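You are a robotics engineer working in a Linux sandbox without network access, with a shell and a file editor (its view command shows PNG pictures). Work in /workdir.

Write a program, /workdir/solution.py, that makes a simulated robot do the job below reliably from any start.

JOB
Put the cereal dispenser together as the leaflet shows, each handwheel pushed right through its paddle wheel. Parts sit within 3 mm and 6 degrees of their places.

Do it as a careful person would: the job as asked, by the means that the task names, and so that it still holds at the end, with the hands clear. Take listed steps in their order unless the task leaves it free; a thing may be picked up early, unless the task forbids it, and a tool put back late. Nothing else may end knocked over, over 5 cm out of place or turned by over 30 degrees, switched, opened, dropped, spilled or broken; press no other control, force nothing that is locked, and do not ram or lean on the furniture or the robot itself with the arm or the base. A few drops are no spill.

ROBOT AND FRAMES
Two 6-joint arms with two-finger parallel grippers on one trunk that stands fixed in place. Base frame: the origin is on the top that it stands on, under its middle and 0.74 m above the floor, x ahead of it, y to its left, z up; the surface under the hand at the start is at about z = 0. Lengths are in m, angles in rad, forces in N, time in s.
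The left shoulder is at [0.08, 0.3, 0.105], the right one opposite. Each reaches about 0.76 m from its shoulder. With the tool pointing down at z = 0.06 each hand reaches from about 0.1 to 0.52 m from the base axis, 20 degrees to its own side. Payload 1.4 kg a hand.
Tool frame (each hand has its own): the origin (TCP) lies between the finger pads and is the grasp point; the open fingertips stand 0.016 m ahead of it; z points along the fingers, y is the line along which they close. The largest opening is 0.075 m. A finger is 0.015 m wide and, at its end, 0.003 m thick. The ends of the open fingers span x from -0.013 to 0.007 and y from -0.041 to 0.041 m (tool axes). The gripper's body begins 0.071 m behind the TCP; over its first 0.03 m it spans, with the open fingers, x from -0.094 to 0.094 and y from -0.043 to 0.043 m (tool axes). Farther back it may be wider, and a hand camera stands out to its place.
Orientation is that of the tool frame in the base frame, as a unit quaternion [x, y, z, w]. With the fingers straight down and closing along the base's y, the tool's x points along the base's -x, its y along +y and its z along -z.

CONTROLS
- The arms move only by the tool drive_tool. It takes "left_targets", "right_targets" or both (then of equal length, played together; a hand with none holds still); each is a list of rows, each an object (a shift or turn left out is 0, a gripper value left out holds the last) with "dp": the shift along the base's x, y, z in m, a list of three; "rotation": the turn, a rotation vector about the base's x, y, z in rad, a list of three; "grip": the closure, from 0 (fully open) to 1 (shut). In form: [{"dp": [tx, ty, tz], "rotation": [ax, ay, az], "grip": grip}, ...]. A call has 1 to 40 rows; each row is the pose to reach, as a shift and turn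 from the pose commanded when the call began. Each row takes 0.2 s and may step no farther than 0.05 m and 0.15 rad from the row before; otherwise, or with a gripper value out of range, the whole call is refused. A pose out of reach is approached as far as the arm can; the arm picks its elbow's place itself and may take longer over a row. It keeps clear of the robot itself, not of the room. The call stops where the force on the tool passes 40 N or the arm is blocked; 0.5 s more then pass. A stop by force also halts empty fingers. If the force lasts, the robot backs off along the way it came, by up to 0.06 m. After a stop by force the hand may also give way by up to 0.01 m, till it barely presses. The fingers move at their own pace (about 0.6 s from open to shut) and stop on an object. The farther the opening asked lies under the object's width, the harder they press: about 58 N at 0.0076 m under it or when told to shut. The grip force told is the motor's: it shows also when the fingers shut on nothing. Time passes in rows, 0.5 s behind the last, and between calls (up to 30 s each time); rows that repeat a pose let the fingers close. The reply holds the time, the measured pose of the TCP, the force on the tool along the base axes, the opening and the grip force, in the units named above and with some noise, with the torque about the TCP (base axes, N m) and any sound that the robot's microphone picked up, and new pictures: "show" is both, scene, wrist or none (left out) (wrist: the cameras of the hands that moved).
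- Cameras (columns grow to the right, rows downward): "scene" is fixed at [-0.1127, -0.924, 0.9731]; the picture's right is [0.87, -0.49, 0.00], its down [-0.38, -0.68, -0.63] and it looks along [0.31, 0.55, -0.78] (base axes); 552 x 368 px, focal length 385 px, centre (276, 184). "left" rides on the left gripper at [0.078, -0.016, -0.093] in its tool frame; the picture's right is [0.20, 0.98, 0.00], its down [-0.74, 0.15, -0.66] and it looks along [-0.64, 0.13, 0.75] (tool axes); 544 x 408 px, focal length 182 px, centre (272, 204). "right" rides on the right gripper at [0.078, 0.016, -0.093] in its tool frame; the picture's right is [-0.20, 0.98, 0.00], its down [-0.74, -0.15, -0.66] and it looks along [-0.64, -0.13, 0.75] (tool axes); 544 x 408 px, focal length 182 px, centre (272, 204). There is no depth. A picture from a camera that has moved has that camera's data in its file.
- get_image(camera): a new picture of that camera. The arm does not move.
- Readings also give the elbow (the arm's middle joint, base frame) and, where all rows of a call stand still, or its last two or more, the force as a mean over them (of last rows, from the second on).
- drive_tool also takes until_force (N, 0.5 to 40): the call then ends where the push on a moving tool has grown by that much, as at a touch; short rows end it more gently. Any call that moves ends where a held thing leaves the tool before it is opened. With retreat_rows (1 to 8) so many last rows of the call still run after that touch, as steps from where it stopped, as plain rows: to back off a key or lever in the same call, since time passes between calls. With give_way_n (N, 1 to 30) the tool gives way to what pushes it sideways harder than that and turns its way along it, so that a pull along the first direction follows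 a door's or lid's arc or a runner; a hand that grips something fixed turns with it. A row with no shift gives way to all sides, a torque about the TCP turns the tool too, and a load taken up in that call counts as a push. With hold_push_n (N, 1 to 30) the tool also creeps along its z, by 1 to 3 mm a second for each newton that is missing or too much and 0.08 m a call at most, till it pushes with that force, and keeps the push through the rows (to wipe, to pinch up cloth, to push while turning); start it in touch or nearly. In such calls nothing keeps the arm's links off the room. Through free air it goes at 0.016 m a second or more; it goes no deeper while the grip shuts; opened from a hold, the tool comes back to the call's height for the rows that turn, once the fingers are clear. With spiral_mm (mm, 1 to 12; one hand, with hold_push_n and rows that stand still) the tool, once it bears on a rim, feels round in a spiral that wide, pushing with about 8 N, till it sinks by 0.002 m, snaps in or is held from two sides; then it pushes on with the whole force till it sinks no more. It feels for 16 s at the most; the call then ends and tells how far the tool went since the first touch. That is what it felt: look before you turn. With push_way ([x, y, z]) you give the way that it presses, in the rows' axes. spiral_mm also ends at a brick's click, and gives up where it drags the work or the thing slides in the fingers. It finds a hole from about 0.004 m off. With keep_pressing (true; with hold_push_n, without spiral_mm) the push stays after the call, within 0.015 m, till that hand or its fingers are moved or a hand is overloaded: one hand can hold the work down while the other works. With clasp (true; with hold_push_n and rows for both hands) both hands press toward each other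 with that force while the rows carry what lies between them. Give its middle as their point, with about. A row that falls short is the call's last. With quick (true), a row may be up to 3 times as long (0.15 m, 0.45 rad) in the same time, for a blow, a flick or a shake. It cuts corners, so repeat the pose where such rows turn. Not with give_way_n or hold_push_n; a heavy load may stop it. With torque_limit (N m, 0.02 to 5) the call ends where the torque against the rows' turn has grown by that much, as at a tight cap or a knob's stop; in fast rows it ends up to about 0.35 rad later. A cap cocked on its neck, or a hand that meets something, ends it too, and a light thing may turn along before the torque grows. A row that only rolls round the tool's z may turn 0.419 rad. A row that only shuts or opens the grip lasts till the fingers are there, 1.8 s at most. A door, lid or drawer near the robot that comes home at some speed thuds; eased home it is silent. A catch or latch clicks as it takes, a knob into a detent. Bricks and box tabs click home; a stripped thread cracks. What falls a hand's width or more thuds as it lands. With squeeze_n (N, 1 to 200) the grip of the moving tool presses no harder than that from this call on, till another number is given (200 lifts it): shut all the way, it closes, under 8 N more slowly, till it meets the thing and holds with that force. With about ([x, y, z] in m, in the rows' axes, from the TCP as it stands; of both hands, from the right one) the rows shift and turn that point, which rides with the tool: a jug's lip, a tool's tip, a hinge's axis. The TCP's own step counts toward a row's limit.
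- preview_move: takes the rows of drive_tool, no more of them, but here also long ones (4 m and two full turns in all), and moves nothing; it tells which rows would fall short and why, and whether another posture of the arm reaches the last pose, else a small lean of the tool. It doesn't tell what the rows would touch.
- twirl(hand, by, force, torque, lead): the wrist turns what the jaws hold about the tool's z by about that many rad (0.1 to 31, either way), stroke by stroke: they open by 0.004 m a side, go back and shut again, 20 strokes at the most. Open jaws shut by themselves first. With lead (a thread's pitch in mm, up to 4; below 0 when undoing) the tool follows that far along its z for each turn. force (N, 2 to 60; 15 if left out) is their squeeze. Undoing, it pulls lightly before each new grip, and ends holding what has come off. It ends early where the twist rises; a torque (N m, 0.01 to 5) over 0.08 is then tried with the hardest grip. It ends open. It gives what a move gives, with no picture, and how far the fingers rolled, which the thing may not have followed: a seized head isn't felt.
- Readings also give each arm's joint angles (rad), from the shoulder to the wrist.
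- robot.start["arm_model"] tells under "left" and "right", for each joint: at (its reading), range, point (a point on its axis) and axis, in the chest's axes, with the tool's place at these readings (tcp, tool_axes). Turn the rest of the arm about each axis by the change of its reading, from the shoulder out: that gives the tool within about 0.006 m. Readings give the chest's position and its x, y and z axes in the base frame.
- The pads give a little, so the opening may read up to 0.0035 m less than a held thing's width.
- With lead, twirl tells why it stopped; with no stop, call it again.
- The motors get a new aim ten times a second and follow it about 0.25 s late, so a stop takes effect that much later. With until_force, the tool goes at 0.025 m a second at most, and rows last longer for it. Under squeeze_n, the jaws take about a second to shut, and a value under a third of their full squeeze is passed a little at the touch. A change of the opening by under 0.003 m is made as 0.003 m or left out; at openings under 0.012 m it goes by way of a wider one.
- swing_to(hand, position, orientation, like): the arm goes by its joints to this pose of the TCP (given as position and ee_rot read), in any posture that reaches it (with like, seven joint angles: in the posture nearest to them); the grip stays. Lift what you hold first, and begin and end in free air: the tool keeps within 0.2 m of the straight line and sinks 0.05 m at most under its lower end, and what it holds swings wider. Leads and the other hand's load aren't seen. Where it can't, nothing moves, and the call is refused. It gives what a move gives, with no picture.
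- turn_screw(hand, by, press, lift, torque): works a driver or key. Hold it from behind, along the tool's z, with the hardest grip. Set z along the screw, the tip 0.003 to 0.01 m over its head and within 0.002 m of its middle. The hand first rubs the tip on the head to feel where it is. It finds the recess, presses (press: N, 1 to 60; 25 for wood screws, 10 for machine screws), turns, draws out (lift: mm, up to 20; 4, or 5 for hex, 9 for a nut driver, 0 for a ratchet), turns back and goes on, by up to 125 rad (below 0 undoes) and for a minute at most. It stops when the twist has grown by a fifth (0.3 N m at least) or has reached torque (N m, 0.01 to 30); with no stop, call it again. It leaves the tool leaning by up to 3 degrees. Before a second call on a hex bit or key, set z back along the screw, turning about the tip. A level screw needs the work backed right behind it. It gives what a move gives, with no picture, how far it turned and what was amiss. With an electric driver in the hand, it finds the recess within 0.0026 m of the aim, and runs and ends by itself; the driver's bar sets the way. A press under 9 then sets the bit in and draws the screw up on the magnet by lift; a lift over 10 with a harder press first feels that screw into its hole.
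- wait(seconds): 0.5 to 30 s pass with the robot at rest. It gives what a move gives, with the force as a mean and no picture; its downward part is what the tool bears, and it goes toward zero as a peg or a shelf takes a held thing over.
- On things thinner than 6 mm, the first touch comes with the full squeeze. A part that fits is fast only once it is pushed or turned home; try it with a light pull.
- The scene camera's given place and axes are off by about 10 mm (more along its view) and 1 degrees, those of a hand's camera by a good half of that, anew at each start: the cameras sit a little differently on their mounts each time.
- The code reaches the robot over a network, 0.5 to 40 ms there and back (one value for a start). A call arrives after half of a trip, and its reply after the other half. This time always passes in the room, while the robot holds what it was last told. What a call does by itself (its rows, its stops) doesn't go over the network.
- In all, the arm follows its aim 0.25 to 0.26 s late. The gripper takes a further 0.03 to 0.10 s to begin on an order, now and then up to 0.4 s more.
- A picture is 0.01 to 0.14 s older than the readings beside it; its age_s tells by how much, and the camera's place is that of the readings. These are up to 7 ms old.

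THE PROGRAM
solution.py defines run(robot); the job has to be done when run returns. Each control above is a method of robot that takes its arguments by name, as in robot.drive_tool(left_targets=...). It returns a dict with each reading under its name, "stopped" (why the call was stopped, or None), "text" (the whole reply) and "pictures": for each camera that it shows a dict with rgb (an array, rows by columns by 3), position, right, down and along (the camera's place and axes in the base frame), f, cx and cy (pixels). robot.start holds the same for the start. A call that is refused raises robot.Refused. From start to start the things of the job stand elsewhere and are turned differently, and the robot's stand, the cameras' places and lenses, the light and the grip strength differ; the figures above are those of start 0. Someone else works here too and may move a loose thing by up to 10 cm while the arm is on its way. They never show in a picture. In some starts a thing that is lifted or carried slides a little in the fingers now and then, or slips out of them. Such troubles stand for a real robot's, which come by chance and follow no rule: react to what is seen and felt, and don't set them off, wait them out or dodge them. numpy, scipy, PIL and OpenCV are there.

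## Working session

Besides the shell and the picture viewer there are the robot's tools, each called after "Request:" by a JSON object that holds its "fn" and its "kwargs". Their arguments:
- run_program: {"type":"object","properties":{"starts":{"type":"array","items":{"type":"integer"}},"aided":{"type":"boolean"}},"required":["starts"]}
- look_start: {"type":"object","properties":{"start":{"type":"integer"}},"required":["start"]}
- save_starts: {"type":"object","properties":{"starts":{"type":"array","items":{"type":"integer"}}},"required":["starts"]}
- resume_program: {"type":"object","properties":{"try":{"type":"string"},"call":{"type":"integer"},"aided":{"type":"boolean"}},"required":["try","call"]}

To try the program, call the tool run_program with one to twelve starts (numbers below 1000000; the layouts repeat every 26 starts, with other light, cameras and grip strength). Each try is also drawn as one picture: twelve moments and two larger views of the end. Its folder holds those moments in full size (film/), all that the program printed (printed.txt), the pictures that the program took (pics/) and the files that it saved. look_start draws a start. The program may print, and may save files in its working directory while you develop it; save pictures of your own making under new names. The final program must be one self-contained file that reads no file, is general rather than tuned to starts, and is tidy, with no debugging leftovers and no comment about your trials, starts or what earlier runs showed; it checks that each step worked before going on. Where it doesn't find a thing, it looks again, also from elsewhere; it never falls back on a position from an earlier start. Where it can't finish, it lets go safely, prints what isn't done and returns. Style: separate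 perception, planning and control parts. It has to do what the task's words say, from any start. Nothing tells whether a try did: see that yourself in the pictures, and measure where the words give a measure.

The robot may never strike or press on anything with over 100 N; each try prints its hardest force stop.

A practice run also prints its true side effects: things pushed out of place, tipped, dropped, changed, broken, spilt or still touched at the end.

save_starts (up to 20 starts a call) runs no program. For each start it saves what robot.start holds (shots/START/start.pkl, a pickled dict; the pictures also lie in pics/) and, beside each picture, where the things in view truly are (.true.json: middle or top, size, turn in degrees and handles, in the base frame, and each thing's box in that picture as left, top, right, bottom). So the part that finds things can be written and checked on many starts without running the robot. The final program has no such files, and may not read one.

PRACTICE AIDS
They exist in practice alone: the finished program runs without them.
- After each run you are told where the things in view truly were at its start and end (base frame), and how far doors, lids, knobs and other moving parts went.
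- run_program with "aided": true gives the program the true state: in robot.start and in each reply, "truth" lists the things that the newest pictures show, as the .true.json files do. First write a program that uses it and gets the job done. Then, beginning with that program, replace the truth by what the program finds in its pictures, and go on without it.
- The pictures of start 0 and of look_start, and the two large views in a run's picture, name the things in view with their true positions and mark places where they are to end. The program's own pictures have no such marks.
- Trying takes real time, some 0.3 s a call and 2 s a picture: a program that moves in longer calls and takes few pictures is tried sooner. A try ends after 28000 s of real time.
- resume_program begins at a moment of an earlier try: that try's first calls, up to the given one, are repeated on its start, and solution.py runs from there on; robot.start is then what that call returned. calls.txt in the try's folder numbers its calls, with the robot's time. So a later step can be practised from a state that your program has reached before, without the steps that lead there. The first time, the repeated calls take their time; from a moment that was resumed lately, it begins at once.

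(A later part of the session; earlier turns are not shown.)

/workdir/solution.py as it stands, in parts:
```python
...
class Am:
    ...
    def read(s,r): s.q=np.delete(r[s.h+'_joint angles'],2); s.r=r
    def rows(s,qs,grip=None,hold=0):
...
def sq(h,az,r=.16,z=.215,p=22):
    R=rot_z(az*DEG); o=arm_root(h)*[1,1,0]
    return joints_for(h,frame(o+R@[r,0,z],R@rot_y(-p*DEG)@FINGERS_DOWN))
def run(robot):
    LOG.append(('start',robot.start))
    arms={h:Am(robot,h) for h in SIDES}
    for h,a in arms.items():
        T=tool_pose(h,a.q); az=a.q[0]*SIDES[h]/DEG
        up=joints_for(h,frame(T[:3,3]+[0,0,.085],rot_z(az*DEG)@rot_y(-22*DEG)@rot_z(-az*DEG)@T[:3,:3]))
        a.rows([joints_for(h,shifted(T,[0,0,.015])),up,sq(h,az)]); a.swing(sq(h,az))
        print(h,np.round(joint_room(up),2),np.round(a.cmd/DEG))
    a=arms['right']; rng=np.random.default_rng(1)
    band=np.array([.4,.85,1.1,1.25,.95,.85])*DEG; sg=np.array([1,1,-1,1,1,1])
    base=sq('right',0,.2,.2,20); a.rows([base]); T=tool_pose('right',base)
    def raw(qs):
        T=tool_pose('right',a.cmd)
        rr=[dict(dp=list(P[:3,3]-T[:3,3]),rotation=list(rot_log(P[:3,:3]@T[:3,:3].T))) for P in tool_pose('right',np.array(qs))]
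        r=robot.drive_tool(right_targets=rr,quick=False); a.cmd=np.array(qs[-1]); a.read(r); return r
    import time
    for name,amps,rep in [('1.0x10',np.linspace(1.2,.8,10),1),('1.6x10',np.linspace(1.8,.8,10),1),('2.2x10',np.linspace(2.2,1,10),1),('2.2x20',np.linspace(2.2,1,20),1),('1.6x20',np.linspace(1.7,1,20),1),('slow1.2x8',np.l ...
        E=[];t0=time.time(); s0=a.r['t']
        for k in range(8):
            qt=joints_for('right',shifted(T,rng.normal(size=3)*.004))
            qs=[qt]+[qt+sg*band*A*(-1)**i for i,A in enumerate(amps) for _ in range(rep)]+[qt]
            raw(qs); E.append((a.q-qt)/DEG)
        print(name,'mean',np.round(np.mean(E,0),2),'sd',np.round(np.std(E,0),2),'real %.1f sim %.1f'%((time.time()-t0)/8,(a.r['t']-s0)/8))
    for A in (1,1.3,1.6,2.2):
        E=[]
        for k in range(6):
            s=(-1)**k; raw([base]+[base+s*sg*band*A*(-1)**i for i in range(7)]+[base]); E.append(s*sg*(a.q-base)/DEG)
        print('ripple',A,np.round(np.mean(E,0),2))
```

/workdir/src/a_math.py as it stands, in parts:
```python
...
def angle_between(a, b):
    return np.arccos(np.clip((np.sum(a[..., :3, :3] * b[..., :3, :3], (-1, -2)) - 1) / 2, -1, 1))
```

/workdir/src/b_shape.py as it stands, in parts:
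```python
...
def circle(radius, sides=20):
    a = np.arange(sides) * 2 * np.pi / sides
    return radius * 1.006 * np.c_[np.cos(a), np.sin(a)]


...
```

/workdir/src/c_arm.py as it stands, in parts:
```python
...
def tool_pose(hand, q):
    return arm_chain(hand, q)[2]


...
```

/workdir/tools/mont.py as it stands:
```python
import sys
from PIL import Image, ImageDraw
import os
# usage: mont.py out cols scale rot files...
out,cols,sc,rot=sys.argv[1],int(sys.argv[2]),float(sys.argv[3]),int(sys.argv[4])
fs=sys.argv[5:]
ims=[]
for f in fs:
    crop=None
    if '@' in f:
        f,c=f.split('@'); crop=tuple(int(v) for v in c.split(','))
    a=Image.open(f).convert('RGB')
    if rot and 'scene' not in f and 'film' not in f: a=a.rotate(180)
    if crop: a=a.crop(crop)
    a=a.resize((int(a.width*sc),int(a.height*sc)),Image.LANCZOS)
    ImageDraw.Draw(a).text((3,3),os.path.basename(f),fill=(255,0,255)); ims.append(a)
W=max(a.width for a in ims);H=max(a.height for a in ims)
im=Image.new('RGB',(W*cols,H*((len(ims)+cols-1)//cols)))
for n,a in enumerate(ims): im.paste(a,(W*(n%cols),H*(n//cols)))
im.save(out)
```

Request:
{"fn": "run_program", "kwargs": {"starts": [17], "aided": true}}

```text
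start 17: the program ran to its end; ended at 298 s after 85 calls; force stops 0; side effects: none; picture: runs/010_start17/film.png
truly, at the start (base frame, m): dispenser stand middle [0.241, -0.305, 0.065], turned -94.0 degrees; crumb tray middle [0.187, -0.758, 0.01], turned -3.0 degrees; dispenser bridge middle [0.313, 0.204, 0.006], turned 2.0 degrees; dispenser chute middle [0.144, -0.101, 0.033], turned -69.0 degrees; paddle wheel middle [0.225, -0.007, 0.019], turned -90.0 degrees; orange handwheel middle [0.217, 0.062, 0.017], turned -90.0 degrees; cereal hopper middle [0.352, -0.071, 0.065], turned -88.0 degrees; orange hopper lid middle [0.343, 0.048, 0.016], turned -86.0 degrees; dispenser chute middle [0.113, -0.444, 0.033], turned -111.0 degrees; paddle wheel middle [0.185, -0.576, 0.019], turned -91.0 degrees; green handwheel middle [0.217, -0.662, 0.017], turned -90.0 degrees; cereal hopper middle [0.393, -0.513, 0.065], turned -63.0 degrees; green hopper lid middle [0.384, -0.661, 0.016], turned -102.0 degrees; dispenser leaflet middle [0.585, 0.127, 0.133], turned -87.0 degrees; card deck middle [0.585, 0.62, 0.01], turned -83.0 degrees
truly, at the end (base frame, m): dispenser stand middle [0.241, -0.305, 0.065], turned -94.0 degrees; crumb tray middle [0.187, -0.758, 0.01], turned -3.0 degrees; dispenser bridge middle [0.313, 0.204, 0.006], turned 2.0 degrees; dispenser chute middle [0.144, -0.101, 0.033], turned -69.0 degrees; paddle wheel middle [0.225, -0.007, 0.019], turned -90.0 degrees; cereal hopper middle [0.352, -0.071, 0.065], turned -88.0 degrees; orange hopper lid middle [0.343, 0.048, 0.016], turned -86.0 degrees; dispenser chute middle [0.113, -0.444, 0.033], turned -111.0 degrees; paddle wheel middle [0.185, -0.576, 0.019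], turned -91.0 degrees; green handwheel middle [0.217, -0.662, 0.017], turned -90.0 degrees; cereal hopper middle [0.393, -0.513, 0.065], turned -63.0 degrees; green hopper lid middle [0.384, -0.661, 0.016], turned -102.0 degrees; dispenser leaflet middle [0.585, 0.127, 0.133], turned -87.0 degrees
right 0.25 [  1. -30. 105.  83.  90.  -0.]
left 0.29 [  1. -30. 105.  83.  90.  -0.]
1.0x10 mean [-0.01  0.07  0.29  0.2  -0.16  0.09] sd [0.23 0.21 0.36 0.36 0.22 0.28] real 1.4 sim 2.9
1.6x10 mean [-0.04  0.2  -0.04  0.19  0.07 -0.06] sd [0.2  0.11 0.22 0.19 0.24 0.35] real 1.4 sim 2.9
2.2x10 mean [ 0.03  0.24 -0.29  0.25  0.14 -0.  ] sd [0.12 0.09 0.13 0.12 0.13 0.3 ] real 1.4 sim 2.9
2.2x20 mean [-0.08  0.26 -0.11  0.04  0.09 -0.01] sd [0.16 0.09 0.11 0.06 0.1  0.15] real 2.2 sim 4.9
1.6x20 mean [ 0.01  0.25  0.07 -0.04  0.1   0.  ] sd [0.17 0.09 0.21 0.14 0.15 0.22] real 2.4 sim 4.9
slow1.2x8 mean [0.02 0.23 0.04 0.08 0.07 0.05] sd [0.21 0.08 0.13 0.11 0.09 0.18] real 1.8 sim 4.1
slow1.6x14 mean [-0.04  0.23 -0.02  0.06  0.04 -0.1 ] sd [0.06 0.15 0.21 0.13 0.05 0.04] real 3.0 sim 6.5
ripple 1 [0.06 0.05 0.   0.   0.07 0.07]
ripple 1.3 [0.02 0.   0.06 0.   0.04 0.01]
ripple 1.6 [0.08 0.07 0.01 0.1  0.11 0.06]
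ripple 2.2 [0.04 0.25 0.24 0.35 0.16 0.07]
```

```bash
cd /workdir && python3 - <<'E'
s=open('solution.py').read()
a=s.index("    import time")
s=s[:a]+'''    D=[]
    for base in (sq('right',0,.2,.2,20),sq('right',-50,.48,.2,45)):
        a.rows([base]); raw([a.q])
        for k in range(50):
            q0=a.q.copy(); sgn=np.where(np.abs(base-q0)>2*DEG,np.sign(base-q0),rng.choice([-1,1],6))
            amp=sgn*band*rng.uniform(0.8,2.8,6)
            if angle_between(tool_pose('right',q0+amp),tool_pose('right',a.cmd))>.145: continue
            raw([q0+amp,q0]); D.append((base[1]>0.1,amp/DEG,(a.q-q0)/DEG))
    pickle.dump(D,open('pulse.pkl','wb'))
'''
open('solution.py','w').write(s)
E
```

```text
(no output)
```

Request:
{"fn": "run_program", "kwargs": {"starts": [17,2], "aided": true}}

```text
start 17: the program ran to its end; ended at 105 s after 107 calls; force stops 0; side effects: none; picture: runs/011_start17/film.png
truly, at the start (base frame, m): dispenser stand middle [0.241, -0.305, 0.065], turned -94.0 degrees; crumb tray middle [0.187, -0.758, 0.01], turned -3.0 degrees; dispenser bridge middle [0.313, 0.204, 0.006], turned 2.0 degrees; dispenser chute middle [0.144, -0.101, 0.033], turned -69.0 degrees; paddle wheel middle [0.225, -0.007, 0.019], turned -90.0 degrees; orange handwheel middle [0.217, 0.062, 0.017], turned -90.0 degrees; cereal hopper middle [0.352, -0.071, 0.065], turned -88.0 degrees; orange hopper lid middle [0.343, 0.048, 0.016], turned -86.0 degrees; dispenser chute middle [0.113, -0.444, 0.033], turned -111.0 degrees; paddle wheel middle [0.185, -0.576, 0.019], turned -91.0 degrees; green handwheel middle [0.217, -0.662, 0.017], turned -90.0 degrees; cereal hopper middle [0.393, -0.513, 0.065], turned -63.0 degrees; green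 hopper lid middle [0.384, -0.661, 0.016], turned -102.0 degrees; dispenser leaflet middle [0.585, 0.127, 0.133], turned -87.0 degrees; card deck middle [0.585, 0.62, 0.01], turned -83.0 degrees
truly, at the end (base frame, m): dispenser stand middle [0.241, -0.305, 0.065], turned -94.0 degrees; crumb tray middle [0.187, -0.758, 0.01], turned -3.0 degrees; dispenser bridge middle [0.313, 0.204, 0.006], turned 2.0 degrees; dispenser chute middle [0.144, -0.101, 0.033], turned -69.0 degrees; paddle wheel middle [0.225, -0.007, 0.019], turned -90.0 degrees; orange handwheel middle [0.217, 0.062, 0.017], turned -90.0 degrees; cereal hopper middle [0.352, -0.071, 0.065], turned -88.0 degrees; orange hopper lid middle [0.343, 0.048, 0.016], turned -86.0 degrees; dispenser chute middle [0.113, -0.444, 0.033], turned -111.0 degrees; paddle wheel middle [0.185, -0.576, 0.019], turned -91.0 degrees; green handwheel middle [0.217, -0.662, 0.017], turned -90.0 degrees; cereal hopper middle [0.393, -0.513, 0.065], turned -63.0 degrees; green hopper lid middle [0.384, -0.661, 0.016], turned -102.0 degrees; dispenser leaflet middle [0.585, 0.127, 0.133], turned -87.0 degrees
right 0.25 [  1. -30. 105.  83.  90.  -0.]
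left 0.29 [  1. -30. 105.  83.  90.  -0.]

start 2: the program ran to its end; ended at 100 s after 106 calls; force stops 0; side effects: none; picture: runs/011_start2/film.png
truly, at the start (base frame, m): dispenser stand middle [0.222, -0.207, 0.065], turned -90.0 degrees; crumb tray middle [0.249, -0.678, 0.01], turned 18.0 degrees; dispenser bridge middle [0.322, 0.276, 0.006], turned 7.0 degrees; dispenser chute middle [0.099, -0.047, 0.033], turned -71.0 degrees; paddle wheel middle [0.268, 0.072, 0.019], turned -74.0 degrees; orange handwheel middle [0.217, 0.162, 0.017], turned -90.0 degrees; cereal hopper middle [0.362, -0.082, 0.065], turned -74.0 degrees; orange hopper lid middle [0.37, 0.087, 0.016], turned -91.0 degrees; dispenser chute middle [0.179, -0.405, 0.033], turned -105.0 degrees; paddle wheel middle [0.139, -0.49, 0.019], turned -68.0 degrees; green handwheel middle [0.217, -0.562, 0.017], turned -90.0 degrees; cereal hopper middle [0.382, -0.385, 0.065], turned -123.0 degrees; green hopper lid middle [0.33, -0.542, 0.016], turned -90.0 degrees; dispenser leaflet middle [0.596, 0.16, 0.133], turned -92.0 degrees
truly, at the end (base frame, m): dispenser stand middle [0.222, -0.207, 0.065], turned -90.0 degrees; crumb tray middle [0.249, -0.678, 0.01], turned 18.0 degrees; dispenser bridge middle [0.322, 0.276, 0.006], turned 7.0 degrees; dispenser chute middle [0.099, -0.047, 0.033], turned -71.0 degrees; paddle wheel middle [0.268, 0.072, 0.019], turned -74.0 degrees; orange handwheel middle [0.217, 0.162, 0.017], turned -90.0 degrees; cereal hopper middle [0.362, -0.082, 0.065], turned -74.0 degrees; orange hopper lid middle [0.37, 0.087, 0.016], turned -91.0 degrees; dispenser chute middle [0.179, -0.405, 0.033], turned -105.0 degrees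; paddle wheel middle [0.139, -0.49, 0.019], turned -68.0 degrees; green handwheel middle [0.217, -0.562, 0.017], turned -90.0 degrees; cereal hopper middle [0.382, -0.385, 0.065], turned -123.0 degrees; green hopper lid middle [0.33, -0.542, 0.016], turned -90.0 degrees; dispenser leaflet middle [0.596, 0.16, 0.133], turned -92.0 degrees
right 0.25 [ 12. -30. 105.  83.  90.  -0.]
left 0.3 [  1. -30. 105.  83.  90.  -0.]
```

```bash
cd /workdir && python3 - <<'E'
import pickle,glob,numpy as np,cv2
rows=[]
for f in sorted(glob.glob('runs/011*/pulse.pkl')):
    D=pickle.load(open(f,'rb')); ims=[]
    for j in range(6):
        im=np.full((300,280,3),255,np.uint8)
        for g in range(-3,4): cv2.line(im,(140+40*g,0),(140+40*g,300),(220,220,220) if g else (0,0,0))
        for g in range(-3,4): cv2.line(im,(0,150+50*g),(280,150+50*g),(220,220,220) if g else (0,0,0))
        for far,a,d in D: cv2.circle(im,(int(140+40*a[j]),int(150-100*d[j])),2,(0,0,255) if far else (255,0,0),-1)
        ims.append(im)
    rows.append(np.hstack(ims))
cv2.imwrite('view/a.png',np.vstack(rows))
E
```

```text
(no output)
```

View /workdir/view/a.png

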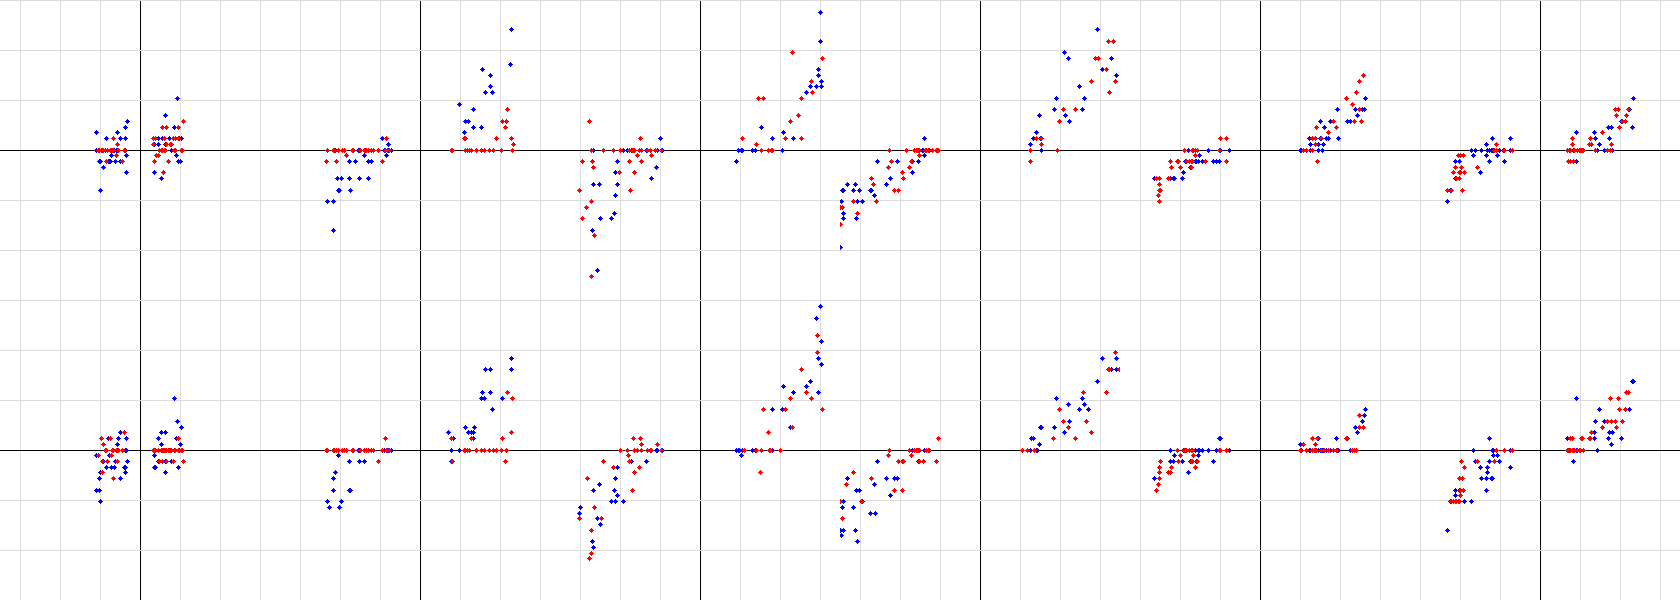

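```bash
cd /workdir
ls runs/008_start7/pics/*.png | tr '\n' ' '; cd runs; python3 ../tools/mont.py ../view/a.png 3 1 1 $(ls 008_start7/pics/*.png | tail -9)
```

```text
runs/008_start7/pics/000_left.png runs/008_start7/pics/000_right.png runs/008_start7/pics/000_scene.png runs/008_start7/pics/007_left.png runs/008_start7/pics/010_left.png runs/008_start7/pics/012_left.png runs/008_start7/pics/015_right.png runs/008_start7/pics/017_right.png runs/008_start7/pics/019_right.png runs/008_start7/pics/022_right.png runs/008_start7/pics/024_right.png runs/008_start7/pics/025_scene.png 
```

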